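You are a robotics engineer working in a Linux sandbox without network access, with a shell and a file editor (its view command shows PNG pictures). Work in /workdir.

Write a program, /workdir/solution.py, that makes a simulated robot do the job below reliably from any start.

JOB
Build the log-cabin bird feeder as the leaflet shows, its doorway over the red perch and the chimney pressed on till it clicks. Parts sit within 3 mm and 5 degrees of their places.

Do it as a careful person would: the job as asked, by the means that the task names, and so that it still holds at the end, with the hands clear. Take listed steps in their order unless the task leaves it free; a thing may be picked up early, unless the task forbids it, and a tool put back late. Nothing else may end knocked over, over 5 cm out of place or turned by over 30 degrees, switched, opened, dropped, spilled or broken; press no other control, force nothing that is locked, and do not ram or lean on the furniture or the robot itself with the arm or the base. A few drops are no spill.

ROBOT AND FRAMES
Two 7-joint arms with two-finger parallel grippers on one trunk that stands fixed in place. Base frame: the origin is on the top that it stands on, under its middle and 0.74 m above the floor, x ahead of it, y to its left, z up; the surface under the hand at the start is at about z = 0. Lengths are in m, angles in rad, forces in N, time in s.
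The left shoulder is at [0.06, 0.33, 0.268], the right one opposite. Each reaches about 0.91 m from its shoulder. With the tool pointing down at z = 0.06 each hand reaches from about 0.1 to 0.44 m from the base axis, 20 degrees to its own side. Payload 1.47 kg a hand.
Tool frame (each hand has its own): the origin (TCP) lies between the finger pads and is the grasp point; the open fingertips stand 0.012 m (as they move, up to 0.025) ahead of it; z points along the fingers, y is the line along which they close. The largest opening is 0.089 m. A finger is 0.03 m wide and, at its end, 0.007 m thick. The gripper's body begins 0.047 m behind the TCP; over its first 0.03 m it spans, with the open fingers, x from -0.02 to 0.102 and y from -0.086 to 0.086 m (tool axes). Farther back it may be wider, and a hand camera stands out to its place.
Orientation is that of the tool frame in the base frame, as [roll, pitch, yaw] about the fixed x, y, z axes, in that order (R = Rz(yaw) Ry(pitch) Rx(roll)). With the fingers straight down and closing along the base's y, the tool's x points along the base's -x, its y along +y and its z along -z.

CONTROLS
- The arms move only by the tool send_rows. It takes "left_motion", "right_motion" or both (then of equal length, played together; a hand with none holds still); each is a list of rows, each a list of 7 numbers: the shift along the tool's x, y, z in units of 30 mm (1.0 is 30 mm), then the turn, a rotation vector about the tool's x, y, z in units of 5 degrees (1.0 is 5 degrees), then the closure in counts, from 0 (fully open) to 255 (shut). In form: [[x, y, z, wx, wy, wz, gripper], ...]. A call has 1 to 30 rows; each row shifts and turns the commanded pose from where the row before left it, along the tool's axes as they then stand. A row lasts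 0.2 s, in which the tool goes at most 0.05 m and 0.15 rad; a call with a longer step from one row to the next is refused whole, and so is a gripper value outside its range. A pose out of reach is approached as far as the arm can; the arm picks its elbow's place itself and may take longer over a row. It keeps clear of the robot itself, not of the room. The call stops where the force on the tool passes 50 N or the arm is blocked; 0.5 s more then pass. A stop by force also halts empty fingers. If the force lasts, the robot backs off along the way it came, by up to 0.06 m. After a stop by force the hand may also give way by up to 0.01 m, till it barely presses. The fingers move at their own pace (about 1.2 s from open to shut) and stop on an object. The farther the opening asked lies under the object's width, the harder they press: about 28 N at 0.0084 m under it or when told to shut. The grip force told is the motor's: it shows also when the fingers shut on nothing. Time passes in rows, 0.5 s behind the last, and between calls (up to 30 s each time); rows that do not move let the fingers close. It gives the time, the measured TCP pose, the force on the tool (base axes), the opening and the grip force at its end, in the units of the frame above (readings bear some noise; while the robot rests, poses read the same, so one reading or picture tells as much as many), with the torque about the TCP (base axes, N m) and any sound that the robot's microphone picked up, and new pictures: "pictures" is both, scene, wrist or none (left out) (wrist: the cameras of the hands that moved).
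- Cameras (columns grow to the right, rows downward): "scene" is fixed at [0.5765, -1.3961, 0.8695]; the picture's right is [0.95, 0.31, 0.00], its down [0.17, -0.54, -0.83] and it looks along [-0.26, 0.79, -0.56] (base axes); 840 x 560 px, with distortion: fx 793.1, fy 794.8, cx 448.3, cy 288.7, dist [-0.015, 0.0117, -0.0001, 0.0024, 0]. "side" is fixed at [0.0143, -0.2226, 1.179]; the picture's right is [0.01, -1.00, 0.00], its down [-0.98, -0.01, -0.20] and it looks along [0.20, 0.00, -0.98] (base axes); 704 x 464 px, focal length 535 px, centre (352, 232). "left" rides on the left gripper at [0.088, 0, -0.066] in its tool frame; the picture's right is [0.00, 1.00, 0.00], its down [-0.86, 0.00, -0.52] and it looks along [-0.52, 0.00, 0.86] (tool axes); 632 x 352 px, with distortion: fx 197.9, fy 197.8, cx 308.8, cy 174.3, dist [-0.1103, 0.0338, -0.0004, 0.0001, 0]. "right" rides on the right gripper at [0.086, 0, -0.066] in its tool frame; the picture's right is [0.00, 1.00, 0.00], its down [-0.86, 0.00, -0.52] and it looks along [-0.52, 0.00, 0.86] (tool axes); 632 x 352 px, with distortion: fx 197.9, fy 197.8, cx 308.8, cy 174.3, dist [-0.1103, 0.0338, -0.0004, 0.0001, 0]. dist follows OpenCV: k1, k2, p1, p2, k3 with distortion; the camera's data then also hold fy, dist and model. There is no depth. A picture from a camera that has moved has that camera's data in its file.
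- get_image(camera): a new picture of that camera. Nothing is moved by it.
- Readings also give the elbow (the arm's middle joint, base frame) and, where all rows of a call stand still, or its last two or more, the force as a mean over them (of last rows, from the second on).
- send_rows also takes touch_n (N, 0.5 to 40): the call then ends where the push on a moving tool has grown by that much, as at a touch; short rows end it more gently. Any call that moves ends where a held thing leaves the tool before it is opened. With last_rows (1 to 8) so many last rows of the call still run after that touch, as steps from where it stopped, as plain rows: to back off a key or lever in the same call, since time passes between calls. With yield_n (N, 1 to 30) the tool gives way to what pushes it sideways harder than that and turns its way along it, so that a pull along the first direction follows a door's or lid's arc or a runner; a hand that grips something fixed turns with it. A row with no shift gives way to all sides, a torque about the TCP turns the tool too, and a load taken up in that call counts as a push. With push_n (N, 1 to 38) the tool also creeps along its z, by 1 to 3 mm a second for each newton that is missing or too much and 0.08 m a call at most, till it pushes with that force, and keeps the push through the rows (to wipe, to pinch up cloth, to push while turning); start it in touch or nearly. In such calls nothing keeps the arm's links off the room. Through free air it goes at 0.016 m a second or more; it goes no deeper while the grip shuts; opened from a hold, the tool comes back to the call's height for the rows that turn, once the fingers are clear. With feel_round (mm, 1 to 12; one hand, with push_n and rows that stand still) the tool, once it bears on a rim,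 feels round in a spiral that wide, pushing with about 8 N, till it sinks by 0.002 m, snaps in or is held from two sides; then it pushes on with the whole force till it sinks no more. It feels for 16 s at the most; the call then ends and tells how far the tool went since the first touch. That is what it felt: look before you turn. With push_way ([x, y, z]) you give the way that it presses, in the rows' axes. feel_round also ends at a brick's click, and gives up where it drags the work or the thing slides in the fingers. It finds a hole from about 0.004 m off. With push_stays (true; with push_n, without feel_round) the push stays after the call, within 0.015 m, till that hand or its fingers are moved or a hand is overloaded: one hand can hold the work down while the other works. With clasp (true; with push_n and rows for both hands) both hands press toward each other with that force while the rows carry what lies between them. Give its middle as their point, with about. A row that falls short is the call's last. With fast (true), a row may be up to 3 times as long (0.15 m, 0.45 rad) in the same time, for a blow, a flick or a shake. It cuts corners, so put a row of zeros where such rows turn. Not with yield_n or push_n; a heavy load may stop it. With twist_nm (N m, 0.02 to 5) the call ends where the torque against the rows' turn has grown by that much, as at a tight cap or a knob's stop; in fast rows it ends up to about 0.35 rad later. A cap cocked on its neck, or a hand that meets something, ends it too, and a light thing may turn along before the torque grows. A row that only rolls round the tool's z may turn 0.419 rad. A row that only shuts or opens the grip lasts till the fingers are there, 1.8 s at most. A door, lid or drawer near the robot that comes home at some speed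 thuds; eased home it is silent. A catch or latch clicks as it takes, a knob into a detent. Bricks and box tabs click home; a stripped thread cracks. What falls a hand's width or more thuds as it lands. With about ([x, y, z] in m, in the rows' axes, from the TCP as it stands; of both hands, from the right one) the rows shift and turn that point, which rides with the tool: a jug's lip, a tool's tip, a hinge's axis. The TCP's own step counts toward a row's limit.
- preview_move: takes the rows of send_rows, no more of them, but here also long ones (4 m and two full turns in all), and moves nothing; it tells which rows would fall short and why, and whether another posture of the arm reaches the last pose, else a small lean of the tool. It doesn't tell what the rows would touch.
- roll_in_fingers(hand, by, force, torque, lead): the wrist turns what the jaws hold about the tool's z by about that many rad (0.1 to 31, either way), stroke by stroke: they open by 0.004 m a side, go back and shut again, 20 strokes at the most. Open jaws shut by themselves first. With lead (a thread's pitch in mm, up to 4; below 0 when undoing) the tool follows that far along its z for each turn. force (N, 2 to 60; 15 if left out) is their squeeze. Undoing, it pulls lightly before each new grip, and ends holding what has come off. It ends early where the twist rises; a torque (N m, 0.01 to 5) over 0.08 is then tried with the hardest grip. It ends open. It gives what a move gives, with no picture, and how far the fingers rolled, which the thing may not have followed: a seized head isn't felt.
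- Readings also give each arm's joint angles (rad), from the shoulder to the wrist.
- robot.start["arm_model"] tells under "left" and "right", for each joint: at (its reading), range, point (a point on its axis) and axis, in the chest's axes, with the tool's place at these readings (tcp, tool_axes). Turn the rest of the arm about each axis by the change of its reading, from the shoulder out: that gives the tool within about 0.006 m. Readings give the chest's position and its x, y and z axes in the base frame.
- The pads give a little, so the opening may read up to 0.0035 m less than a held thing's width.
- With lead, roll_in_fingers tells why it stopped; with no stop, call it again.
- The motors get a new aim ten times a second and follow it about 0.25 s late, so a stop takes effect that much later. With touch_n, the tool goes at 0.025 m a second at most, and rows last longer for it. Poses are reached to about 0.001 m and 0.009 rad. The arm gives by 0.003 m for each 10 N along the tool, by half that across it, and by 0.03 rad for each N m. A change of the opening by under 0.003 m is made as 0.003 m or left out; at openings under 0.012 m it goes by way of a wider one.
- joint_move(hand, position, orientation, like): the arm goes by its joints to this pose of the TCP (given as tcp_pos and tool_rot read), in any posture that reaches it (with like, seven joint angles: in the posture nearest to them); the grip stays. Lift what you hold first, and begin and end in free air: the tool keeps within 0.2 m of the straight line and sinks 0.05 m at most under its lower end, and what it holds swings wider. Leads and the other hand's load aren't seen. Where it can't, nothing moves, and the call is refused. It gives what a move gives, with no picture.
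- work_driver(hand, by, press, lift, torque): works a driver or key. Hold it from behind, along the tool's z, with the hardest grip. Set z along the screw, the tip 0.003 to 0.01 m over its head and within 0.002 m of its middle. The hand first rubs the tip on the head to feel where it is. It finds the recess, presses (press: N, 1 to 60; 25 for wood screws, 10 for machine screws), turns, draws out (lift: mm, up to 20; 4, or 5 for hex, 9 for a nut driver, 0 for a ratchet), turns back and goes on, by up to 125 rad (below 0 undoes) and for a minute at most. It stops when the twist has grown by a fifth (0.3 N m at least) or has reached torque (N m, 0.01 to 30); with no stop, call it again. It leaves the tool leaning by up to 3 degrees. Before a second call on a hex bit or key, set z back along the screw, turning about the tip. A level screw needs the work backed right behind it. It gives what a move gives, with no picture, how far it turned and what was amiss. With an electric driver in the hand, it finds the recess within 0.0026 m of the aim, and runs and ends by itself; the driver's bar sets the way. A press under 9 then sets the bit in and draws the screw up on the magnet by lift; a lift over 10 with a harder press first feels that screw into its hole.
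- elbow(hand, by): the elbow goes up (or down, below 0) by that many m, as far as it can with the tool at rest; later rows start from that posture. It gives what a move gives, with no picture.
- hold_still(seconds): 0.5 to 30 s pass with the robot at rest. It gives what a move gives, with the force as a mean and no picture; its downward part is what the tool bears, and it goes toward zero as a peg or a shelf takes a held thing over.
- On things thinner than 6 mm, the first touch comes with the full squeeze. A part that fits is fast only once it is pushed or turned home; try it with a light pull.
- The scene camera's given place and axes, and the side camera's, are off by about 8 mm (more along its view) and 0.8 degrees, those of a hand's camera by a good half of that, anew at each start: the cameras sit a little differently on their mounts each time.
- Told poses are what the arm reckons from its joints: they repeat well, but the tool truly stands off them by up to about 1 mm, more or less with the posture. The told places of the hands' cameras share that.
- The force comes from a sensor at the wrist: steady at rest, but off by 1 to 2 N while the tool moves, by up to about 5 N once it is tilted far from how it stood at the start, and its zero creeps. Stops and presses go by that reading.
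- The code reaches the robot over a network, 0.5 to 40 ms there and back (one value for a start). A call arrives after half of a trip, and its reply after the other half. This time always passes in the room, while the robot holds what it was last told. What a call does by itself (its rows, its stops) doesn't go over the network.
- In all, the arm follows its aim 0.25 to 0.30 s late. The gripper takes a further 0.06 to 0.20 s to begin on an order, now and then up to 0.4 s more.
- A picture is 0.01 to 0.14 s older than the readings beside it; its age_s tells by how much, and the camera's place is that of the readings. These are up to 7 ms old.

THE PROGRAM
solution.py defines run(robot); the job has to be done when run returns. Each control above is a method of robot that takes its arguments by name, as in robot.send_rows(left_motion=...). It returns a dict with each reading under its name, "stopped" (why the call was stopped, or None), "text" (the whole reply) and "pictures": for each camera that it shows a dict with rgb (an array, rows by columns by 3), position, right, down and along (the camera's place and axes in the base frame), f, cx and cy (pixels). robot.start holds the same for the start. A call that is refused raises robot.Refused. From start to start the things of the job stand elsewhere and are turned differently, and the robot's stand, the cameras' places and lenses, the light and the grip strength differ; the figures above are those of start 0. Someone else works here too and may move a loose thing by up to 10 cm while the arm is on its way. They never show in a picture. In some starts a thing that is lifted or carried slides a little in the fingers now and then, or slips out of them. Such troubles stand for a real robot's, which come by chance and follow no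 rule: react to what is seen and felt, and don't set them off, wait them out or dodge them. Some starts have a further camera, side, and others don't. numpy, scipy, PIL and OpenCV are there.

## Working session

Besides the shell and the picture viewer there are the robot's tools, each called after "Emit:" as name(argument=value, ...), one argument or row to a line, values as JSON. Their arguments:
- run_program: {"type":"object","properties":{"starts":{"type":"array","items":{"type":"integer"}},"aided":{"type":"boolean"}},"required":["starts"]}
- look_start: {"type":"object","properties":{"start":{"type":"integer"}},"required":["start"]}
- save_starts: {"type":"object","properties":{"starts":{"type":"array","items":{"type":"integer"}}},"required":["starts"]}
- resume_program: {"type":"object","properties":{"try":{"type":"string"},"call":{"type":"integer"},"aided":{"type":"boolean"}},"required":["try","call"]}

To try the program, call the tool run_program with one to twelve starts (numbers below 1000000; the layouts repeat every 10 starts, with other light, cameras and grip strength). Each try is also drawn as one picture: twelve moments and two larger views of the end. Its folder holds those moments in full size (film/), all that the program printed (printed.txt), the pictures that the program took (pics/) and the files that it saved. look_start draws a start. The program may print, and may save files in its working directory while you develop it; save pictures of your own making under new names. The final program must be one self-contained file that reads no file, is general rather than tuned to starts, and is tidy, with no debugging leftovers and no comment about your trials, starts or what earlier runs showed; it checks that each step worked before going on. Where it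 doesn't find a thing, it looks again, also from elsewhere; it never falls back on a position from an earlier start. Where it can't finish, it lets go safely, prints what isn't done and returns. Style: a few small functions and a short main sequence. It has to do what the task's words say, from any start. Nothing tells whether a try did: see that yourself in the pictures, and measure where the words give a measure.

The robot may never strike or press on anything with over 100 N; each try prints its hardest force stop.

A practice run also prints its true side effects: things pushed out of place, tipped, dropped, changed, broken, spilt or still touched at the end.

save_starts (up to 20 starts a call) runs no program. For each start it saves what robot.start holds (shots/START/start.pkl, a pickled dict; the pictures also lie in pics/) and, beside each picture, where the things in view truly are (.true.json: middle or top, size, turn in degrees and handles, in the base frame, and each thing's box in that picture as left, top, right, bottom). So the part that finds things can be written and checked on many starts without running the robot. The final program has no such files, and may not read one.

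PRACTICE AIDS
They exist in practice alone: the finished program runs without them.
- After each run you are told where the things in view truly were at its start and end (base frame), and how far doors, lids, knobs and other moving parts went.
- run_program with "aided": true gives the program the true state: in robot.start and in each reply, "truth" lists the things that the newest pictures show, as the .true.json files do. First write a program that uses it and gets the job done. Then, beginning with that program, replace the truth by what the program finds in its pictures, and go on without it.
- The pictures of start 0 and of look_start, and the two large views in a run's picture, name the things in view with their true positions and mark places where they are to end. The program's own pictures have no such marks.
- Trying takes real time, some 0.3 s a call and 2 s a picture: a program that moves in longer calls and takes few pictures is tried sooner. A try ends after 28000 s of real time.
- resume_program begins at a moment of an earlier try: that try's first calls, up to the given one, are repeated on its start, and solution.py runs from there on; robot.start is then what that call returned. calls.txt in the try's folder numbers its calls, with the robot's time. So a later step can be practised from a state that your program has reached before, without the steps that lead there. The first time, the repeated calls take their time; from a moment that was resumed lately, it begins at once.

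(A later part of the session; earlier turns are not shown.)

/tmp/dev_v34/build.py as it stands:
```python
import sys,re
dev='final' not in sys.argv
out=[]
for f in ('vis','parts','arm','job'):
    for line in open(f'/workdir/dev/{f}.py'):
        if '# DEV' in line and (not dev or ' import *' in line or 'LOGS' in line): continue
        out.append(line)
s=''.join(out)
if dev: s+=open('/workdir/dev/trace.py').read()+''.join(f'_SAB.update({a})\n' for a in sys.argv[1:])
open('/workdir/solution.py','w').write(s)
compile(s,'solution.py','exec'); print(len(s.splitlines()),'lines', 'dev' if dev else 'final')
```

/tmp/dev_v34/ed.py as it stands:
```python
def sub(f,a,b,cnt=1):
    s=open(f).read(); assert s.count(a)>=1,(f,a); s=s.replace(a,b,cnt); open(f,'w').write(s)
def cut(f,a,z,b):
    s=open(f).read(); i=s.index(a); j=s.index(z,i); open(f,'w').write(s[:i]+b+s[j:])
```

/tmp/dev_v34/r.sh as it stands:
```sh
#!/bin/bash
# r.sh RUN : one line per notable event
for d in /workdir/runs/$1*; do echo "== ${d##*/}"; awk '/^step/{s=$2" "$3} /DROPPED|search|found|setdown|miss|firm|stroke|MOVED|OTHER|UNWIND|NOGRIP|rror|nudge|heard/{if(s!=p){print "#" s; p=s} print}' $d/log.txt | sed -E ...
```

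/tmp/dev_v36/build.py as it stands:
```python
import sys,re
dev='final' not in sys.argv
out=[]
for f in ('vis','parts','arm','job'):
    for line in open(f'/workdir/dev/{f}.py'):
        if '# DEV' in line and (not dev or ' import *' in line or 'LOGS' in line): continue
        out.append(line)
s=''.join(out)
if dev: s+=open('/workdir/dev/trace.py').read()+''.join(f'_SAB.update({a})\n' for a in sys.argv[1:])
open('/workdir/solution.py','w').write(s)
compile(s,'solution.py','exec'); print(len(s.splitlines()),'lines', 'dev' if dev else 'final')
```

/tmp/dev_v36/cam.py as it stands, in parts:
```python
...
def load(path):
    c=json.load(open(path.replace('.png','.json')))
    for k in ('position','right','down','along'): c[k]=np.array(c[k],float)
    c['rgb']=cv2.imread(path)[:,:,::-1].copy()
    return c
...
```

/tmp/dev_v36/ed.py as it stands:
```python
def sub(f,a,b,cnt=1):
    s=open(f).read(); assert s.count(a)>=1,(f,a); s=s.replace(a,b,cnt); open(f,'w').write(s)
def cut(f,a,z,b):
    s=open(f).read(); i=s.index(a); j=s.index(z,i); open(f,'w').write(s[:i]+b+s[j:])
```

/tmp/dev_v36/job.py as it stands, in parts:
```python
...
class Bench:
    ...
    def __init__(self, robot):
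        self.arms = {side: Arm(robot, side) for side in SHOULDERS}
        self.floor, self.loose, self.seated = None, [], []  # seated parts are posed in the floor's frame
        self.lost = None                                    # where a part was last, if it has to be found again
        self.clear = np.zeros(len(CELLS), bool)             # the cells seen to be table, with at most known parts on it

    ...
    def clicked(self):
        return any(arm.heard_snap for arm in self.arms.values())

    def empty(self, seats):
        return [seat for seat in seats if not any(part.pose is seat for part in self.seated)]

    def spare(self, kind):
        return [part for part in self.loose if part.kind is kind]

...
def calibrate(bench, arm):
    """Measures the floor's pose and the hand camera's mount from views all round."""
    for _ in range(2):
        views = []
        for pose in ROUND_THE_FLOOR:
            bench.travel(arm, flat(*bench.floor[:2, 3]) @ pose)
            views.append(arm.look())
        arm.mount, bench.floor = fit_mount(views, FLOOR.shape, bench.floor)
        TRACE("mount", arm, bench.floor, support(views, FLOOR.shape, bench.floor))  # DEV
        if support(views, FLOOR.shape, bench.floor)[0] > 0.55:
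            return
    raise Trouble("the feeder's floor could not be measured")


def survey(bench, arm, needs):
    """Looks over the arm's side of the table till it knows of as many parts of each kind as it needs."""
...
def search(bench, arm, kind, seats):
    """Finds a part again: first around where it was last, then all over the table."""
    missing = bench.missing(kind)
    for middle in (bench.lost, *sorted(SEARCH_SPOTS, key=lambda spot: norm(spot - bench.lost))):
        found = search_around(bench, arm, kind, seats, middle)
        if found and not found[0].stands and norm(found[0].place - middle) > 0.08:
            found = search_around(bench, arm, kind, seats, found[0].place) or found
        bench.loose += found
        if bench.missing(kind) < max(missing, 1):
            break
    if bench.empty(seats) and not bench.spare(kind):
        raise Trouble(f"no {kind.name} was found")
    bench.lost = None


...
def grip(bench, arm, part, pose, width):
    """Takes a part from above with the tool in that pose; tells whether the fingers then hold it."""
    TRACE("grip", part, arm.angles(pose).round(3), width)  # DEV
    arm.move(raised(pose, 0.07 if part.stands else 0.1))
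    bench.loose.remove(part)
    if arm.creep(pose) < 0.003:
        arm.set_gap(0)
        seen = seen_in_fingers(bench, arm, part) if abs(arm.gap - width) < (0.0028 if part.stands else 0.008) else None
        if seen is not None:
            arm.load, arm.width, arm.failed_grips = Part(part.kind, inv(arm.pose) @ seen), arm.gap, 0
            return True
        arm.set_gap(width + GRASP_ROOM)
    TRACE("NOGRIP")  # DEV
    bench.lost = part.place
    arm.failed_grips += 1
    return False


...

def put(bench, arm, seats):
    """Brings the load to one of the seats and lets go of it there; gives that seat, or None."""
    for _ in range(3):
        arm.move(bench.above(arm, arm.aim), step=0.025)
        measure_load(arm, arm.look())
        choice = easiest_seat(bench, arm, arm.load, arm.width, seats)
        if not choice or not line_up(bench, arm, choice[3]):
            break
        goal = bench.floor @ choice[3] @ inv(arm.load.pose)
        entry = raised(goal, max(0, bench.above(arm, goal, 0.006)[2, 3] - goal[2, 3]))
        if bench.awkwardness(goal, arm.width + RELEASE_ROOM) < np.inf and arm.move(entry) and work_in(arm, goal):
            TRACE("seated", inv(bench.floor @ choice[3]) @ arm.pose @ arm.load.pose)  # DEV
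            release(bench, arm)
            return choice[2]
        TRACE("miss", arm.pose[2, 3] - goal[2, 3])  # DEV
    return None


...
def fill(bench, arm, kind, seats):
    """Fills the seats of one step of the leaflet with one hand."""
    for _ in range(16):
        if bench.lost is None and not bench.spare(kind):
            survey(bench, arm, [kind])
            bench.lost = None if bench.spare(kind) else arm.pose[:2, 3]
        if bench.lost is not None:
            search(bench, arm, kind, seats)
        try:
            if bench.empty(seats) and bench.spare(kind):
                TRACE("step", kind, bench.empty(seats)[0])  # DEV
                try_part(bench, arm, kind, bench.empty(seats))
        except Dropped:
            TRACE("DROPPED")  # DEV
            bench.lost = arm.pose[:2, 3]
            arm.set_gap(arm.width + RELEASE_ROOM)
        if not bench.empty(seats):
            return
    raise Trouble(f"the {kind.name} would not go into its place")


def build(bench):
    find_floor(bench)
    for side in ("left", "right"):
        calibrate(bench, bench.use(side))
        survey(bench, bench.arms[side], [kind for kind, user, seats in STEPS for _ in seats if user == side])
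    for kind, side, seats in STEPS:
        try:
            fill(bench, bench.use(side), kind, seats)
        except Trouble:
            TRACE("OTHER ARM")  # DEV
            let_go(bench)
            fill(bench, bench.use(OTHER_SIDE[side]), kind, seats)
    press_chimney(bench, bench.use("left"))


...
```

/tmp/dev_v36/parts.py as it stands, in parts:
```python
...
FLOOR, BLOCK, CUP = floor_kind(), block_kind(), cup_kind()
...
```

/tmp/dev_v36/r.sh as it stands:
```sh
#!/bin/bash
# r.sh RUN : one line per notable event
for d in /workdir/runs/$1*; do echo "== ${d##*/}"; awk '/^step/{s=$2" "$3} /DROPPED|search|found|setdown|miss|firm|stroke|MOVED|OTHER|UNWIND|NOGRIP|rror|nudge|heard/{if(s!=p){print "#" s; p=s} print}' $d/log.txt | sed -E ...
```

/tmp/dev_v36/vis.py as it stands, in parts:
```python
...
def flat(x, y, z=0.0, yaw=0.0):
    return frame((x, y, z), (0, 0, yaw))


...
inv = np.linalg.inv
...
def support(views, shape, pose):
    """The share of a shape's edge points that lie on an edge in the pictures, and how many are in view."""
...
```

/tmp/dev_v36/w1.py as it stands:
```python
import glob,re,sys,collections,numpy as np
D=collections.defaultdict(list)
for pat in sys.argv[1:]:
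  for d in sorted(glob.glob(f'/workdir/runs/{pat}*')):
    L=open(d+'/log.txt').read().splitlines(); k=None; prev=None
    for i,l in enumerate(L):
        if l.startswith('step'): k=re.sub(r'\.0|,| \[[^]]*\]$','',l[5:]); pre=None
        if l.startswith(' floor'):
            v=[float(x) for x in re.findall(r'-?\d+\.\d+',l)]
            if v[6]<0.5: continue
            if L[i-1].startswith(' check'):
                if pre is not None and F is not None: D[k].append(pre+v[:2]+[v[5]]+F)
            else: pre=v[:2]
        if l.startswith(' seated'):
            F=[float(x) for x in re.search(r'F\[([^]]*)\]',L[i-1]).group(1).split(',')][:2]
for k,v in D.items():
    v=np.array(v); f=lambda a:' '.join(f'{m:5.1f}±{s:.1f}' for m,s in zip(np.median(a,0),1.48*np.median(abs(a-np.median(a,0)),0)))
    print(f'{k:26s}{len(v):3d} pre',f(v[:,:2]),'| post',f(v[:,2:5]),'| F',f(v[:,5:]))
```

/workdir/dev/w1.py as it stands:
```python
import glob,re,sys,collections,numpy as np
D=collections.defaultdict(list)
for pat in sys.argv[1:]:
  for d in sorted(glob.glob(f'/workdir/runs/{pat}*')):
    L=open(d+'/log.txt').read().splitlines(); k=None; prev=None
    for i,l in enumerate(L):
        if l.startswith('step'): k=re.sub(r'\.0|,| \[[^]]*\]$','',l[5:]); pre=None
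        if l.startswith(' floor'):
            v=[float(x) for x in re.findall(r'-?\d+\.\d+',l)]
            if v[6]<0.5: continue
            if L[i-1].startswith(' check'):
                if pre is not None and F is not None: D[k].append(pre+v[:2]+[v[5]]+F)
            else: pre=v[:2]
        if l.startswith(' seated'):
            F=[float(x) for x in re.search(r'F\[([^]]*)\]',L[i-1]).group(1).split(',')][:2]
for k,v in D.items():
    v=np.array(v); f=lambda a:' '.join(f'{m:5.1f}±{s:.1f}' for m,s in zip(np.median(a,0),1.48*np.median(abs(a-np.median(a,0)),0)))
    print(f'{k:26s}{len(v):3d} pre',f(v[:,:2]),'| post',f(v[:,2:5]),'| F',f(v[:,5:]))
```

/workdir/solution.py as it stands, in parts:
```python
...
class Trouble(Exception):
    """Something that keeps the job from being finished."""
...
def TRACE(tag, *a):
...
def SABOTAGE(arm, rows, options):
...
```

Emit:
run_program(
  starts=[49,50,51,52,53,54,57],
)

```text
start 49: the program ran to its end; ended at 837 s after 521 calls; force stops 0; side effects: none; picture: runs/036_start49/film.png
truly, at the start (base frame, m): long log middle [0.327, -0.104, 0.01], turned -3.0 degrees; long log middle [0.29, -0.043, 0.01], turned 3.0 degrees; long log middle [0.272, 0.016, 0.01], turned -1.0 degrees; long log middle [0.249, 0.067, 0.01], turned -1.0 degrees; long log middle [0.298, 0.115, 0.01], turned 1.0 degrees; short log middle [0.156, -0.488, 0.01], turned -62.0 degrees; short log middle [0.251, -0.472, 0.01], turned -105.0 degrees; short log middle [0.176, -0.678, 0.01], turned -66.0 degrees; short log middle [0.252, -0.654, 0.01], turned -92.0 degrees; door block middle [0.086, 0.093, 0.01], turned -114.0 degrees; feeder gable middle [0.367, -0.653, 0.035], turned -91.0 degrees; door block middle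 [0.237, 0.191, 0.01], turned -85.0 degrees; feeder gable middle [0.451, -0.708, 0.035], turned -80.0 degrees; seed cup middle [0.44, 0.09, 0.02], turned -83.0 degrees; feeder roof middle [0.391, -0.513, 0.047], turned -89.0 degrees; feeder chimney middle [0.501, 0.192, 0.02], turned 167.0 degrees
truly, at the end (base frame, m): long log middle [0.255, -0.262, 0.026], turned -90.0 degrees; long log middle [0.355, -0.261, 0.026], turned -90.0 degrees; long log middle [0.355, -0.262, 0.066], turned -90.0 degrees; long log middle [0.355, -0.261, 0.106], turned -90.0 degrees; long log middle [0.255, -0.261, 0.106], turned -90.0 degrees; short log middle [0.306, -0.332, 0.086], turned 0.0 degrees; short log middle [0.305, -0.191, 0.046], turned -1.0 degrees; short log middle [0.305, -0.191, 0.086], turned 0.0 degrees; short log middle [0.306, -0.331, 0.046], turned 0.0 degrees; door block middle [0.256, -0.332, 0.066], turned 168.0 degrees; feeder gable middle [0.306, -0.332, 0.151], turned -90.0 degrees; door block middle [0.255, -0.192, 0.066], turned -91.0 degrees; feeder gable middle [0.306, -0.191, 0.151], turned -90.0 degrees; seed cup middle [0.305, -0.261, 0.036], turned -105.0 degrees; feeder roof middle [0.306, -0.262, 0.172], turned -90.0 degrees; feeder chimney middle [0.306, -0.262, 0.226], turned 167.0 degrees
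cpu 172 looks 151

start 50: the program ran to its end; ended at 986 s after 583 calls; force stops 0; side effects: none; picture: runs/036_start50/film.png
truly, at the start (base frame, m): long log middle [0.25, -0.108, 0.01], turned 5.0 degrees; long log middle [0.273, -0.049, 0.01], turned -2.0 degrees; long log middle [0.251, 0.007, 0.01], turned -2.0 degrees; long log middle [0.273, 0.059, 0.01], turned 6.0 degrees; long log middle [0.27, 0.124, 0.01], turned 2.0 degrees; short log middle [0.166, -0.48, 0.01], turned -108.0 degrees; short log middle [0.244, -0.483, 0.01], turned -83.0 degrees; short log middle [0.159, -0.65, 0.01], turned -101.0 degrees; short log middle [0.234, -0.679, 0.01], turned -92.0 degrees; door block middle [0.199, 0.208, 0.01], turned -84.0 degrees; feeder gable middle [0.383, -0.661, 0.035], turned -90.0 degrees; door block middle [0.256, 0.221, 0.01], turned -97.0 degrees; feeder gable middle [0.46, -0.722, 0.035], turned -75.0 degrees; seed cup middle [0.331, 0.218, 0.02], turned -71.0 degrees; feeder roof middle [0.379, -0.496, 0.047], turned -88.0 degrees; feeder chimney middle [0.497, 0.172, 0.02], turned -170.0 degrees
truly, at the end (base frame, m): long log middle [0.256, -0.26, 0.026], turned -90.0 degrees; long log middle [0.355, -0.261, 0.026], turned -90.0 degrees; long log middle [0.255, -0.261, 0.106], turned -90.0 degrees; long log middle [0.355, -0.26, 0.066], turned -90.0 degrees; long log middle [0.356, -0.261, 0.106], turned -90.0 degrees; short log middle [0.306, -0.331, 0.086], turned 0.0 degrees; short log middle [0.306, -0.19, 0.046], turned 0.0 degrees; short log middle [0.306, -0.33, 0.046], turned 1.0 degrees; short log middle [0.306, -0.19, 0.086], turned 0.0 degrees; door block middle [0.255, -0.19, 0.066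], turned -91.0 degrees; feeder gable middle [0.306, -0.19, 0.151], turned -90.0 degrees; door block middle [0.255, -0.33, 0.066], turned -91.0 degrees; feeder gable middle [0.306, -0.331, 0.151], turned 90.0 degrees; seed cup middle [0.304, -0.26, 0.036], turned -33.0 degrees; feeder roof middle [0.306, -0.26, 0.172], turned -90.0 degrees; feeder chimney middle [0.306, -0.26, 0.226], turned -171.0 degrees
cpu 258 looks 160

start 51: the program ran to its end; ended at 855 s after 537 calls; force stops 0; side effects: none; picture: runs/036_start51/film.png
truly, at the start (base frame, m): long log middle [0.315, -0.096, 0.01], turned 0.0 degrees; long log middle [0.294, -0.041, 0.01], turned -2.0 degrees; long log middle [0.209, 0.006, 0.01], turned 1.0 degrees; long log middle [0.276, 0.063, 0.01], turned 7.0 degrees; long log middle [0.277, 0.131, 0.01], turned -1.0 degrees; short log middle [0.175, -0.457, 0.01], turned -91.0 degrees; short log middle [0.259, -0.482, 0.01], turned -90.0 degrees; short log middle [0.083, -0.563, 0.01], turned -122.0 degrees; short log middle [0.181, -0.676, 0.01], turned -99.0 degrees; door block middle [0.104, 0.132, 0.01], turned -87.0 degrees; feeder gable middle [0.386, -0.651, 0.035], turned -88.0 degrees; door block middle [0.281, 0.214, 0.01], turned -106.0 degrees; feeder gable middle [0.392, -0.721, 0.035], turned -99.0 degrees; seed cup middle [0.436, 0.098, 0.02], turned -102.0 degrees; feeder roof middle [0.387, -0.5, 0.047], turned -87.0 degrees; feeder chimney middle [0.348, 0.184, 0.02], turned -170.0 degrees
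truly, at the end (base frame, m): long log middle [0.257, -0.261, 0.026], turned -90.0 degrees; long log middle [0.357, -0.261, 0.106], turned -90.0 degrees; long log middle [0.357, -0.262, 0.026], turned -90.0 degrees; long log middle [0.357, -0.262, 0.066], turned -90.0 degrees; long log middle [0.257, -0.26, 0.106], turned -90.0 degrees; short log middle [0.307, -0.331, 0.086], turned 0.0 degrees; short log middle [0.307, -0.19, 0.046], turned 0.0 degrees; short log middle [0.307, -0.331, 0.046], turned -180.0 degrees; short log middle [0.306, -0.191, 0.086], turned 0.0 degrees; door block middle [0.257, -0.331, 0.066], turned -91.0 degrees; feeder gable middle [0.307, -0.331, 0.151], turned -90.0 degrees; door block middle [0.257, -0.191, 0.066], turned -106.0 degrees; feeder gable middle [0.307, -0.19, 0.151], turned -90.0 degrees; seed cup middle [0.306, -0.261, 0.036], turned -101.0 degrees; feeder roof middle [0.307, -0.261, 0.172], turned -90.0 degrees; feeder chimney middle [0.307, -0.261, 0.226], turned -173.0 degrees
cpu 226 looks 153

start 52: the program ran to its end; ended at 976 s after 573 calls; force stops 0; side effects: none; picture: runs/036_start52/film.png
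truly, at the start (base frame, m): long log middle [0.29, -0.112, 0.01], turned -6.0 degrees; long log middle [0.288, -0.053, 0.01], turned 4.0 degrees; long log middle [0.259, 0.009, 0.01], turned 1.0 degrees; long log middle [0.272, 0.063, 0.01], turned -2.0 degrees; long log middle [0.282, 0.115, 0.01], turned 0.0 degrees; short log middle [0.14, -0.458, 0.01], turned -116.0 degrees; short log middle [0.233, -0.487, 0.01], turned -86.0 degrees; short log middle [0.104, -0.665, 0.01], turned -105.0 degrees; short log middle [0.228, -0.689, 0.01], turned -63.0 degrees; door block middle [0.073, 0.153, 0.01], turned -59.0 degrees; feeder gable middle [0.377, -0.653, 0.035], turned -88.0 degrees; door block middle [0.241, 0.209, 0.01], turned -88.0 degrees; feeder gable middle [0.395, -0.732, 0.035], turned -69.0 degrees; seed cup middle [0.329, 0.174, 0.02], turned -103.0 degrees; feeder roof middle [0.393, -0.503, 0.047], turned -96.0 degrees; feeder chimney middle [0.51, 0.052, 0.02], turned -156.0 degrees
truly, at the end (base frame, m): long log middle [0.254, -0.261, 0.026], turned -90.0 degrees; long log middle [0.354, -0.26, 0.026], turned -90.0 degrees; long log middle [0.356, -0.261, 0.066], turned -90.0 degrees; long log middle [0.255, -0.26, 0.106], turned -90.0 degrees; long log middle [0.355, -0.261, 0.106], turned -90.0 degrees; short log middle [0.305, -0.331, 0.086], turned 0.0 degrees; short log middle [0.305, -0.19, 0.046], turned 0.0 degrees; short log middle [0.306, -0.19, 0.086], turned 0.0 degrees; short log middle [0.305, -0.331, 0.046], turned 0.0 degrees; door block middle [0.255, -0.19, 0.066], turned -100.0 degrees; feeder gable middle [0.305, -0.19, 0.151], turned -90.0 degrees; door block middle [0.254, -0.331, 0.066], turned -90.0 degrees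; feeder gable middle [0.305, -0.33, 0.151], turned -91.0 degrees; seed cup middle [0.304, -0.26, 0.036], turned -19.0 degrees; feeder roof middle [0.305, -0.26, 0.172], turned -90.0 degrees; feeder chimney middle [0.305, -0.26, 0.226], turned -157.0 degrees
cpu 229 looks 158

start 53: the program ran to its end; ended at 1022 s after 669 calls; force stops 0; side effects: none; picture: runs/036_start53/film.png
truly, at the start (base frame, m): long log middle [0.295, -0.107, 0.01], turned 8.0 degrees; long log middle [0.302, -0.044, 0.01], turned 2.0 degrees; long log middle [0.292, 0.013, 0.01], turned 3.0 degrees; long log middle [0.296, 0.068, 0.01], turned 0.0 degrees; long log middle [0.261, 0.124, 0.01], turned -5.0 degrees; short log middle [0.161, -0.464, 0.01], turned -74.0 degrees; short log middle [0.234, -0.465, 0.01], turned -87.0 degrees; short log middle [0.155, -0.634, 0.01], turned -108.0 degrees; short log middle [0.239, -0.654, 0.01], turned -95.0 degrees; door block middle [0.192, 0.214, 0.01], turned -71.0 degrees; feeder gable middle [0.365, -0.654, 0.035], turned -86.0 degrees; door block middle [0.275, 0.201, 0.01], turned -81.0 degrees; feeder gable middle [0.402, -0.713, 0.035], turned -98.0 degrees; seed cup middle [0.341, 0.222, 0.02], turned -82.0 degrees; feeder roof middle [0.4, -0.509, 0.047], turned -94.0 degrees; feeder chimney middle [0.505, 0.051, 0.02], turned -166.0 degrees
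truly, at the end (base frame, m): long log middle [0.356, -0.262, 0.106], turned -90.0 degrees; long log middle [0.256, -0.263, 0.026], turned -90.0 degrees; long log middle [0.356, -0.261, 0.026], turned -90.0 degrees; long log middle [0.356, -0.262, 0.066], turned -90.0 degrees; long log middle [0.256, -0.263, 0.106], turned -90.0 degrees; short log middle [0.307, -0.332, 0.086], turned 0.0 degrees; short log middle [0.305, -0.192, 0.046], turned -1.0 degrees; short log middle [0.305, -0.192, 0.086], turned 0.0 degrees; short log middle [0.307, -0.332, 0.046], turned 0.0 degrees; door block middle [0.255, -0.192, 0.066], turned -71.0 degrees; feeder gable middle [0.307, -0.332, 0.151], turned -90.0 degrees; door block middle [0.256, -0.333, 0.066], turned -90.0 degrees; feeder gable middle [0.306, -0.192, 0.151], turned -90.0 degrees; seed cup middle [0.305, -0.262, 0.036], turned -59.0 degrees; feeder roof middle [0.307, -0.262, 0.172], turned -90.0 degrees; feeder chimney middle [0.307, -0.262, 0.226], turned 169.0 degrees
cpu 244 looks 169

start 54: the program ran to its end; ended at 905 s after 549 calls; force stops 0; side effects: none; picture: runs/036_start54/film.png
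truly, at the start (base frame, m): long log middle [0.266, -0.115, 0.01], turned 2.0 degrees; long log middle [0.258, -0.047, 0.01], turned -1.0 degrees; long log middle [0.282, 0.005, 0.01], turned 0.0 degrees; long log middle [0.269, 0.054, 0.01], turned 2.0 degrees; long log middle [0.213, 0.109, 0.01], turned -6.0 degrees; short log middle [0.159, -0.477, 0.01], turned -64.0 degrees; short log middle [0.239, -0.488, 0.01], turned -89.0 degrees; short log middle [0.108, -0.665, 0.01], turned -59.0 degrees; short log middle [0.228, -0.673, 0.01], turned -93.0 degrees; door block middle [0.161, 0.186, 0.01], turned -129.0 degrees; feeder gable middle [0.445, -0.645, 0.035], turned -96.0 degrees; door block middle [0.295, 0.173, 0.01], turned -78.0 degrees; feeder gable middle [0.467, -0.725, 0.035], turned -114.0 degrees; seed cup middle [0.447, 0.109, 0.02], turned -117.0 degrees; feeder roof middle [0.394, -0.5, 0.047], turned -93.0 degrees; feeder chimney middle [0.353, 0.229, 0.02], turned -152.0 degrees
truly, at the end (base frame, m): long log middle [0.256, -0.261, 0.026], turned -90.0 degrees; long log middle [0.357, -0.261, 0.026], turned -90.0 degrees; long log middle [0.357, -0.262, 0.066], turned -90.0 degrees; long log middle [0.257, -0.261, 0.106], turned -90.0 degrees; long log middle [0.357, -0.261, 0.106], turned -90.0 degrees; short log middle [0.307, -0.331, 0.086], turned 0.0 degrees; short log middle [0.307, -0.191, 0.046], turned 0.0 degrees; short log middle [0.307, -0.191, 0.086], turned 0.0 degrees; short log middle [0.305, -0.331, 0.046], turned 0.0 degrees; door block middle [0.256, -0.191, 0.066], turned -136.0 degrees; feeder gable middle [0.307, -0.192, 0.151], turned -90.0 degrees; door block middle [0.256, -0.331, 0.066], turned -79.0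 degrees; feeder gable middle [0.306, -0.332, 0.151], turned -90.0 degrees; seed cup middle [0.307, -0.261, 0.036], turned -96.0 degrees; feeder roof middle [0.307, -0.262, 0.172], turned -90.0 degrees; feeder chimney middle [0.307, -0.262, 0.226], turned -156.0 degrees
cpu 233 looks 158

start 57: the program ran to its end; ended at 854 s after 525 calls; force stops 0; side effects: none; picture: runs/036_start57/film.png
truly, at the start (base frame, m): long log middle [0.245, -0.107, 0.01], turned 8.0 degrees; long log middle [0.272, -0.043, 0.01], turned 1.0 degrees; long log middle [0.206, 0.006, 0.01], turned -4.0 degrees; long log middle [0.26, 0.061, 0.01], turned 2.0 degrees; long log middle [0.289, 0.121, 0.01], turned 2.0 degrees; short log middle [0.154, -0.435, 0.01], turned -80.0 degrees; short log middle [0.215, -0.488, 0.01], turned -97.0 degrees; short log middle [0.125, -0.606, 0.01], turned -104.0 degrees; short log middle [0.236, -0.666, 0.01], turned -108.0 degrees; door block middle [0.122, 0.065, 0.01], turned -87.0 degrees; feeder gable middle [0.441, -0.658, 0.035], turned -95.0 degrees; door block middle [0.182, 0.209, 0.01], turned -63.0 degrees; feeder gable middle [0.463, -0.71, 0.035], turned -91.0 degrees; seed cup middle [0.338, 0.2, 0.02], turned -76.0 degrees; feeder roof middle [0.387, -0.516, 0.047], turned -92.0 degrees; feeder chimney middle [0.448, 0.134, 0.02], turned -176.0 degrees
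truly, at the end (base frame, m): long log middle [0.255, -0.262, 0.026], turned -90.0 degrees; long log middle [0.356, -0.261, 0.066], turned -90.0 degrees; long log middle [0.356, -0.262, 0.026], turned -90.0 degrees; long log middle [0.255, -0.262, 0.106], turned -90.0 degrees; long log middle [0.356, -0.261, 0.106], turned -90.0 degrees; short log middle [0.306, -0.331, 0.086], turned 0.0 degrees; short log middle [0.306, -0.191, 0.086], turned 0.0 degrees; short log middle [0.306, -0.191, 0.046], turned 0.0 degrees; short log middle [0.307, -0.331, 0.046], turned 0.0 degrees; door block middle [0.256, -0.332, 0.066], turned -91.0 degrees; feeder gable middle [0.306, -0.191, 0.151], turned -90.0 degrees; door block middle [0.255, -0.191, 0.066], turned -62.0 degrees; feeder gable middle [0.306, -0.331, 0.151], turned -90.0 degrees; seed cup middle [0.306, -0.261, 0.036], turned -50.0 degrees; feeder roof middle [0.306, -0.261, 0.172], turned -90.0 degrees; feeder chimney middle [0.306, -0.261, 0.226], turned -176.0 degrees
cpu 209 looks 153
```

```bash
cd /workdir && for d in runs/036_*; do echo "${d##*_} sab $(grep -c SABOTAGE $d/log.txt) drop $(grep -c DROPPED $d/log.txt) search $(grep -c '^ search' $d/log.txt) nogrip $(grep -c NOGRIP $d/log.txt) miss $(grep -c '^ miss' $d/log.txt) firm $(grep -c '^ firm' $d/log.txt) nudge $(grep -c '^ nudge' $d/log.txt) setdown $(grep -c '^ setdown' $d/log.txt) stroke $(grep -c '^ stroke' $d/log.txt) unwind $(grep -c UNWIND $d/log.txt) other $(grep -c OTHER $d/log.txt) snap $(grep -c 'heard: snap' $d/log.txt)"; done; python3 dev/w1.py 036
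```

```text
start49 sab 3 drop 3 search 4 nogrip 0 miss 0 firm 0 nudge 2 setdown 1 stroke 0 unwind 0 other 0 snap 1
start50 sab 3 drop 4 search 6 nogrip 0 miss 0 firm 0 nudge 0 setdown 0 stroke 2 unwind 2 other 0 snap 1
start51 sab 3 drop 3 search 4 nogrip 0 miss 0 firm 0 nudge 3 setdown 1 stroke 0 unwind 0 other 0 snap 1
start52 sab 3 drop 3 search 5 nogrip 0 miss 0 firm 0 nudge 0 setdown 2 stroke 1 unwind 6 other 0 snap 1
start53 sab 3 drop 3 search 7 nogrip 0 miss 1 firm 0 nudge 1 setdown 3 stroke 1 unwind 0 other 0 snap 1
start54 sab 3 drop 3 search 5 nogrip 0 miss 0 firm 0 nudge 1 setdown 1 stroke 0 unwind 0 other 0 snap 1
start57 sab 3 drop 3 search 4 nogrip 0 miss 0 firm 0 nudge 1 setdown 1 stroke 0 unwind 0 other 0 snap 1
seed cup [0 0 16]           7 pre   0.0±0.7   0.0±0.3 | post   0.2±0.0  -0.4±0.3   0.0±0.1 | F   0.4±0.6   0.2±0.4
long log [-50 0 16]         7 pre   0.0±0.1  -0.1±0.4 | post   0.1±0.3  -0.3±0.4   0.0±0.1 | F  -0.3±0.7   0.1±0.4
long log [50 0 16]          7 pre  -0.1±0.1   0.0±0.6 | post   0.3±0.3  -0.3±0.1  -0.1±0.1 | F  -0.4±0.6   0.4±0.3
short log [0 70 36]         7 pre   0.1±1.0   0.2±0.4 | post   0.1±0.1   0.2±0.1   0.0±0.1 | F   0.0±0.4  -0.2±0.3
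short log [0 -70 36]        7 pre   0.3±0.1  -0.3±0.1 | post   0.1±0.3   0.0±0.1   0.0±0.0 | F  -0.3±0.3  -0.3±0.3
door block [-50 -70 56]     7 pre  -0.3±0.6   0.0±0.4 | post  -0.1±0.0  -0.2±0.1   0.0±0.1 | F   0.0±0.1   0.0±0.1
door block [-50 70 56]      7 pre  -0.1±0.4   0.3±0.3 | post   0.0±0.1  -0.1±0.1   0.0±0.0 | F   0.0±0.4   0.0±0.3
long log [50 0 56]          7 pre   0.1±0.3  -0.1±0.4 | post   0.1±0.0  -0.6±0.3  -0.1±0.1 | F  -0.2±0.4   0.1±0.3
short log [0 70 76]         6 pre   0.4±0.9   0.2±0.4 | post   0.1±0.1   0.0±0.3   0.0±0.1 | F   0.1±0.3  -0.4±0.3
short log [0 -70 76]        6 pre  -0.1±0.4  -0.3±0.1 | post   0.2±0.3  -0.1±0.2   0.0±0.1 | F   0.2±0.4  -0.2±0.2
long log [-50 0 96]         7 pre  -0.5±0.4   0.1±0.6 | post   0.0±0.4  -0.2±0.1   0.0±0.1 | F   0.1±0.9   0.1±0.3
long log [50 0 96]          7 pre   0.3±0.3   0.0±0.1 | post   0.2±0.3   0.1±0.0   0.0±0.1 | F  -0.3±0.9  -0.1±0.1
gable [0 70 116]            7 pre   0.5±0.6   0.0±0.3 | post   0.4±0.0   0.3±0.4   0.0±0.1 | F   0.0±0.3  -0.4±0.6
gable [0 -70 116]           7 pre  -0.3±0.4  -0.7±0.3 | post   0.2±0.3   0.0±0.4  -0.1±0.1 | F  -0.4±0.4  -0.2±0.3
chimney [0 0 205.6]         7 pre  -0.3±0.9   0.3±0.6 | post  -0.1±0.1   0.3±0.3   0.0±0.0 | F   0.1±0.7   0.2±0.3
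```

```bash
cd /workdir/dev && python3 - <<'EOF'
from ed import *
J='job.py'
sub(J,'''        self.lost = None                                    # where''','''        self.first_floor = {}                               # where each hand measured the floor before building
        self.lost = None                                    # where''')
sub(J,'''        if support(views, FLOOR.shape, bench.floor)[0] > 0.55:
            return
''','''        if support(views, FLOOR.shape, bench.floor)[0] > 0.55:
            bench.first_floor[arm.side] = bench.floor
            return
''')
sub(J,'''        goal = bench.floor @ choice[3] @ inv(arm.load.pose)
''','''        goal = steadied(bench, arm) @ choice[3] @ inv(arm.load.pose)
''')
sub(J,'''def put(bench, arm, seats):''','''def steadied(bench, arm):
    """The floor's pose, moved a hair toward where it first stood; aiming there keeps it from creeping away."""
    crept = (bench.floor - bench.first_floor[arm.side])[:2, 3]
    return flat(*np.clip(-0.6 * crept, -0.0006, 0.0006)) @ bench.floor


def put(bench, arm, seats):''')
EOF
cd .. && python3 dev/build.py
```

```text
1683 lines dev
```

Emit:
run_program(
  starts=[49,51,53,54,45],
)

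```text
start 49: the program ran to its end; ended at 728 s after 475 calls; force stops 0; side effects: none; picture: runs/037_start49/film.png
truly, at the start (base frame, m): long log middle [0.327, -0.104, 0.01], turned -3.0 degrees; long log middle [0.29, -0.043, 0.01], turned 3.0 degrees; long log middle [0.272, 0.016, 0.01], turned -1.0 degrees; long log middle [0.249, 0.067, 0.01], turned -1.0 degrees; long log middle [0.298, 0.115, 0.01], turned 1.0 degrees; short log middle [0.156, -0.488, 0.01], turned -62.0 degrees; short log middle [0.251, -0.472, 0.01], turned -105.0 degrees; short log middle [0.176, -0.678, 0.01], turned -66.0 degrees; short log middle [0.252, -0.654, 0.01], turned -92.0 degrees; door block middle [0.086, 0.093, 0.01], turned -114.0 degrees; feeder gable middle [0.367, -0.653, 0.035], turned -91.0 degrees; door block middle [0.237, 0.191, 0.01], turned -85.0 degrees; feeder gable middle [0.451, -0.708, 0.035], turned -80.0 degrees; seed cup middle [0.44, 0.09, 0.02], turned -83.0 degrees; feeder roof middle [0.391, -0.513, 0.047], turned -89.0 degrees; feeder chimney middle [0.501, 0.192, 0.02], turned 167.0 degrees
truly, at the end (base frame, m): long log middle [0.255, -0.261, 0.026], turned -90.0 degrees; long log middle [0.355, -0.261, 0.106], turned -90.0 degrees; long log middle [0.356, -0.26, 0.026], turned -90.0 degrees; long log middle [0.355, -0.261, 0.066], turned -90.0 degrees; long log middle [0.255, -0.261, 0.106], turned -90.0 degrees; short log middle [0.306, -0.33, 0.086], turned 0.0 degrees; short log middle [0.305, -0.19, 0.046], turned 0.0 degrees; short log middle [0.305, -0.191, 0.086], turned 0.0 degrees; short log middle [0.306, -0.33, 0.046], turned 0.0 degrees; door block middle [0.254, -0.331, 0.066], turned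 -159.0 degrees; feeder gable middle [0.305, -0.331, 0.151], turned -90.0 degrees; door block middle [0.254, -0.19, 0.066], turned -90.0 degrees; feeder gable middle [0.305, -0.19, 0.151], turned -90.0 degrees; seed cup middle [0.305, -0.261, 0.036], turned -105.0 degrees; feeder roof middle [0.305, -0.26, 0.172], turned -90.0 degrees; feeder chimney middle [0.305, -0.26, 0.226], turned 167.0 degrees
cpu 114 looks 138

start 51: the program ran to its end; ended at 649 s after 442 calls; force stops 0; side effects: none; picture: runs/037_start51/film.png
truly, at the start (base frame, m): long log middle [0.315, -0.096, 0.01], turned 0.0 degrees; long log middle [0.294, -0.041, 0.01], turned -2.0 degrees; long log middle [0.209, 0.006, 0.01], turned 1.0 degrees; long log middle [0.276, 0.063, 0.01], turned 7.0 degrees; long log middle [0.277, 0.131, 0.01], turned -1.0 degrees; short log middle [0.175, -0.457, 0.01], turned -91.0 degrees; short log middle [0.259, -0.482, 0.01], turned -90.0 degrees; short log middle [0.083, -0.563, 0.01], turned -122.0 degrees; short log middle [0.181, -0.676, 0.01], turned -99.0 degrees; door block middle [0.104, 0.132, 0.01], turned -87.0 degrees; feeder gable middle [0.386, -0.651, 0.035], turned -88.0 degrees; door block middle [0.281, 0.214, 0.01], turned -106.0 degrees; feeder gable middle [0.392, -0.721, 0.035], turned -99.0 degrees; seed cup middle [0.436, 0.098, 0.02], turned -102.0 degrees; feeder roof middle [0.387, -0.5, 0.047], turned -87.0 degrees; feeder chimney middle [0.348, 0.184, 0.02], turned -170.0 degrees
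truly, at the end (base frame, m): long log middle [0.255, -0.26, 0.026], turned -90.0 degrees; long log middle [0.355, -0.259, 0.026], turned -90.0 degrees; long log middle [0.255, -0.261, 0.106], turned -90.0 degrees; long log middle [0.355, -0.26, 0.066], turned -90.0 degrees; long log middle [0.355, -0.26, 0.106], turned -90.0 degrees; short log middle [0.306, -0.331, 0.086], turned 0.0 degrees; short log middle [0.305, -0.19, 0.046], turned 0.0 degrees; short log middle [0.306, -0.33, 0.046], turned -180.0 degrees; short log middle [0.305, -0.19, 0.086], turned 0.0 degrees; door block middle [0.255, -0.331, 0.066], turned -89.0 degrees; feeder gable middle [0.305, -0.19, 0.151], turned -90.0 degrees; door block middle [0.254, -0.19, 0.066], turned -105.0 degrees; feeder gable middle [0.305, -0.331, 0.151], turned -90.0 degrees; seed cup middle [0.304, -0.26, 0.036], turned -80.0 degrees; feeder roof middle [0.305, -0.261, 0.172], turned -90.0 degrees; feeder chimney middle [0.305, -0.261, 0.226], turned -172.0 degrees
cpu 83 looks 132

start 53: the program ran to its end; ended at 583 s after 418 calls; force stops 0; side effects: none; picture: runs/037_start53/film.png
truly, at the start (base frame, m): long log middle [0.295, -0.107, 0.01], turned 8.0 degrees; long log middle [0.302, -0.044, 0.01], turned 2.0 degrees; long log middle [0.292, 0.013, 0.01], turned 3.0 degrees; long log middle [0.296, 0.068, 0.01], turned 0.0 degrees; long log middle [0.261, 0.124, 0.01], turned -5.0 degrees; short log middle [0.161, -0.464, 0.01], turned -74.0 degrees; short log middle [0.234, -0.465, 0.01], turned -87.0 degrees; short log middle [0.155, -0.634, 0.01], turned -108.0 degrees; short log middle [0.239, -0.654, 0.01], turned -95.0 degrees; door block middle [0.192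, 0.214, 0.01], turned -71.0 degrees; feeder gable middle [0.365, -0.654, 0.035], turned -86.0 degrees; door block middle [0.275, 0.201, 0.01], turned -81.0 degrees; feeder gable middle [0.402, -0.713, 0.035], turned -98.0 degrees; seed cup middle [0.341, 0.222, 0.02], turned -82.0 degrees; feeder roof middle [0.4, -0.509, 0.047], turned -94.0 degrees; feeder chimney middle [0.505, 0.051, 0.02], turned -166.0 degrees
truly, at the end (base frame, m): long log middle [0.255, -0.261, 0.026], turned -90.0 degrees; long log middle [0.355, -0.261, 0.026], turned -90.0 degrees; long log middle [0.355, -0.261, 0.066], turned -90.0 degrees; long log middle [0.255, -0.261, 0.106], turned -90.0 degrees; long log middle [0.355, -0.261, 0.106], turned -90.0 degrees; short log middle [0.306, -0.331, 0.086], turned 0.0 degrees; short log middle [0.306, -0.191, 0.046], turned 0.0 degrees; short log middle [0.306, -0.19, 0.086], turned 0.0 degrees; short log middle [0.306, -0.331, 0.046], turned 0.0 degrees; door block middle [0.256, -0.191, 0.066], turned -71.0 degrees; feeder gable middle [0.305, -0.331, 0.151], turned -90.0 degrees; door block middle [0.255, -0.331, 0.066], turned -89.0 degrees; feeder gable middle [0.306, -0.191, 0.151], turned -90.0 degrees; seed cup middle [0.305, -0.261, 0.036], turned -61.0 degrees; feeder roof middle [0.305, -0.261, 0.172], turned -90.0 degrees; feeder chimney middle [0.305, -0.261, 0.226], turned 172.0 degrees
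cpu 58 looks 127

start 54: the program ran to its end; ended at 627 s after 436 calls; force stops 0; side effects: none; picture: runs/037_start54/film.png
truly, at the start (base frame, m): long log middle [0.266, -0.115, 0.01], turned 2.0 degrees; long log middle [0.258, -0.047, 0.01], turned -1.0 degrees; long log middle [0.282, 0.005, 0.01], turned 0.0 degrees; long log middle [0.269, 0.054, 0.01], turned 2.0 degrees; long log middle [0.213, 0.109, 0.01], turned -6.0 degrees; short log middle [0.159, -0.477, 0.01], turned -64.0 degrees; short log middle [0.239, -0.488, 0.01], turned -89.0 degrees; short log middle [0.108, -0.665, 0.01], turned -59.0 degrees; short log middle [0.228, -0.673, 0.01], turned -93.0 degrees; door block middle [0.161, 0.186, 0.01], turned -129.0 degrees; feeder gable middle [0.445, -0.645, 0.035], turned -96.0 degrees; door block middle [0.295, 0.173, 0.01], turned -78.0 degrees; feeder gable middle [0.467, -0.725, 0.035], turned -114.0 degrees; seed cup middle [0.447, 0.109, 0.02], turned -117.0 degrees; feeder roof middle [0.394, -0.5, 0.047], turned -93.0 degrees; feeder chimney middle [0.353, 0.229, 0.02], turned -152.0 degrees
truly, at the end (base frame, m): long log middle [0.255, -0.261, 0.026], turned -90.0 degrees; long log middle [0.356, -0.261, 0.026], turned -90.0 degrees; long log middle [0.356, -0.261, 0.066], turned -90.0 degrees; long log middle [0.255, -0.262, 0.106], turned -90.0 degrees; long log middle [0.355, -0.261, 0.106], turned -90.0 degrees; short log middle [0.306, -0.33, 0.086], turned 0.0 degrees; short log middle [0.305, -0.191, 0.046], turned 1.0 degrees; short log middle [0.305, -0.191, 0.086], turned 0.0 degrees; short log middle [0.305, -0.33, 0.046], turned 0.0 degrees; door block middle [0.255, -0.19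, 0.066], turned -136.0 degrees; feeder gable middle [0.306, -0.19, 0.151], turned -90.0 degrees; door block middle [0.256, -0.331, 0.066], turned -79.0 degrees; feeder gable middle [0.306, -0.331, 0.151], turned -90.0 degrees; seed cup middle [0.304, -0.26, 0.036], turned -95.0 degrees; feeder roof middle [0.306, -0.26, 0.172], turned -90.0 degrees; feeder chimney middle [0.306, -0.26, 0.226], turned -153.0 degrees
cpu 78 looks 132

start 45: the program ran to its end; ended at 655 s after 445 calls; force stops 0; side effects: none; picture: runs/037_start45/film.png
truly, at the start (base frame, m): long log middle [0.224, -0.106, 0.01], turned -6.0 degrees; long log middle [0.289, -0.045, 0.01], turned 3.0 degrees; long log middle [0.282, 0.005, 0.01], turned 0.0 degrees; long log middle [0.29, 0.062, 0.01], turned -7.0 degrees; long log middle [0.303, 0.124, 0.01], turned 0.0 degrees; short log middle [0.153, -0.446, 0.01], turned -105.0 degrees; short log middle [0.26, -0.468, 0.01], turned -96.0 degrees; short log middle [0.164, -0.663, 0.01], turned -80.0 degrees; short log middle [0.23, -0.666, 0.01], turned -89.0 degrees; door block middle [0.253, 0.224, 0.01], turned -104.0 degrees; feeder gable middle [0.359, -0.659, 0.035], turned -90.0 degrees; door block middle [0.157, 0.087, 0.01], turned -65.0 degrees; feeder gable middle [0.434, -0.726, 0.035], turned -82.0 degrees; seed cup middle [0.333, 0.187, 0.02], turned -89.0 degrees; feeder roof middle [0.415, -0.517, 0.047], turned -89.0 degrees; feeder chimney middle [0.524, 0.131, 0.02], turned 158.0 degrees
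truly, at the end (base frame, m): long log middle [0.257, -0.261, 0.026], turned -90.0 degrees; long log middle [0.357, -0.26, 0.026], turned -90.0 degrees; long log middle [0.357, -0.261, 0.066], turned -90.0 degrees; long log middle [0.256, -0.261, 0.106], turned -90.0 degrees; long log middle [0.356, -0.261, 0.106], turned -90.0 degrees; short log middle [0.305, -0.331, 0.086], turned 0.0 degrees; short log middle [0.306, -0.19, 0.046], turned -1.0 degrees; short log middle [0.307, -0.191, 0.086], turned 0.0 degrees; short log middle [0.306, -0.331, 0.046], turned 0.0 degrees; door block middle [0.256, -0.19, 0.066], turned -103.0 degrees; feeder gable middle [0.307, -0.19, 0.151], turned -90.0 degrees; door block middle [0.256, -0.331, 0.066], turned -65.0 degrees; feeder gable middle [0.306, -0.33, 0.151], turned -91.0 degrees; seed cup middle [0.306, -0.26, 0.036], turned -58.0 degrees; feeder roof middle [0.306, -0.261, 0.172], turned -90.0 degrees; feeder chimney middle [0.306, -0.261, 0.226], turned 157.0 degrees
cpu 118 looks 132
```

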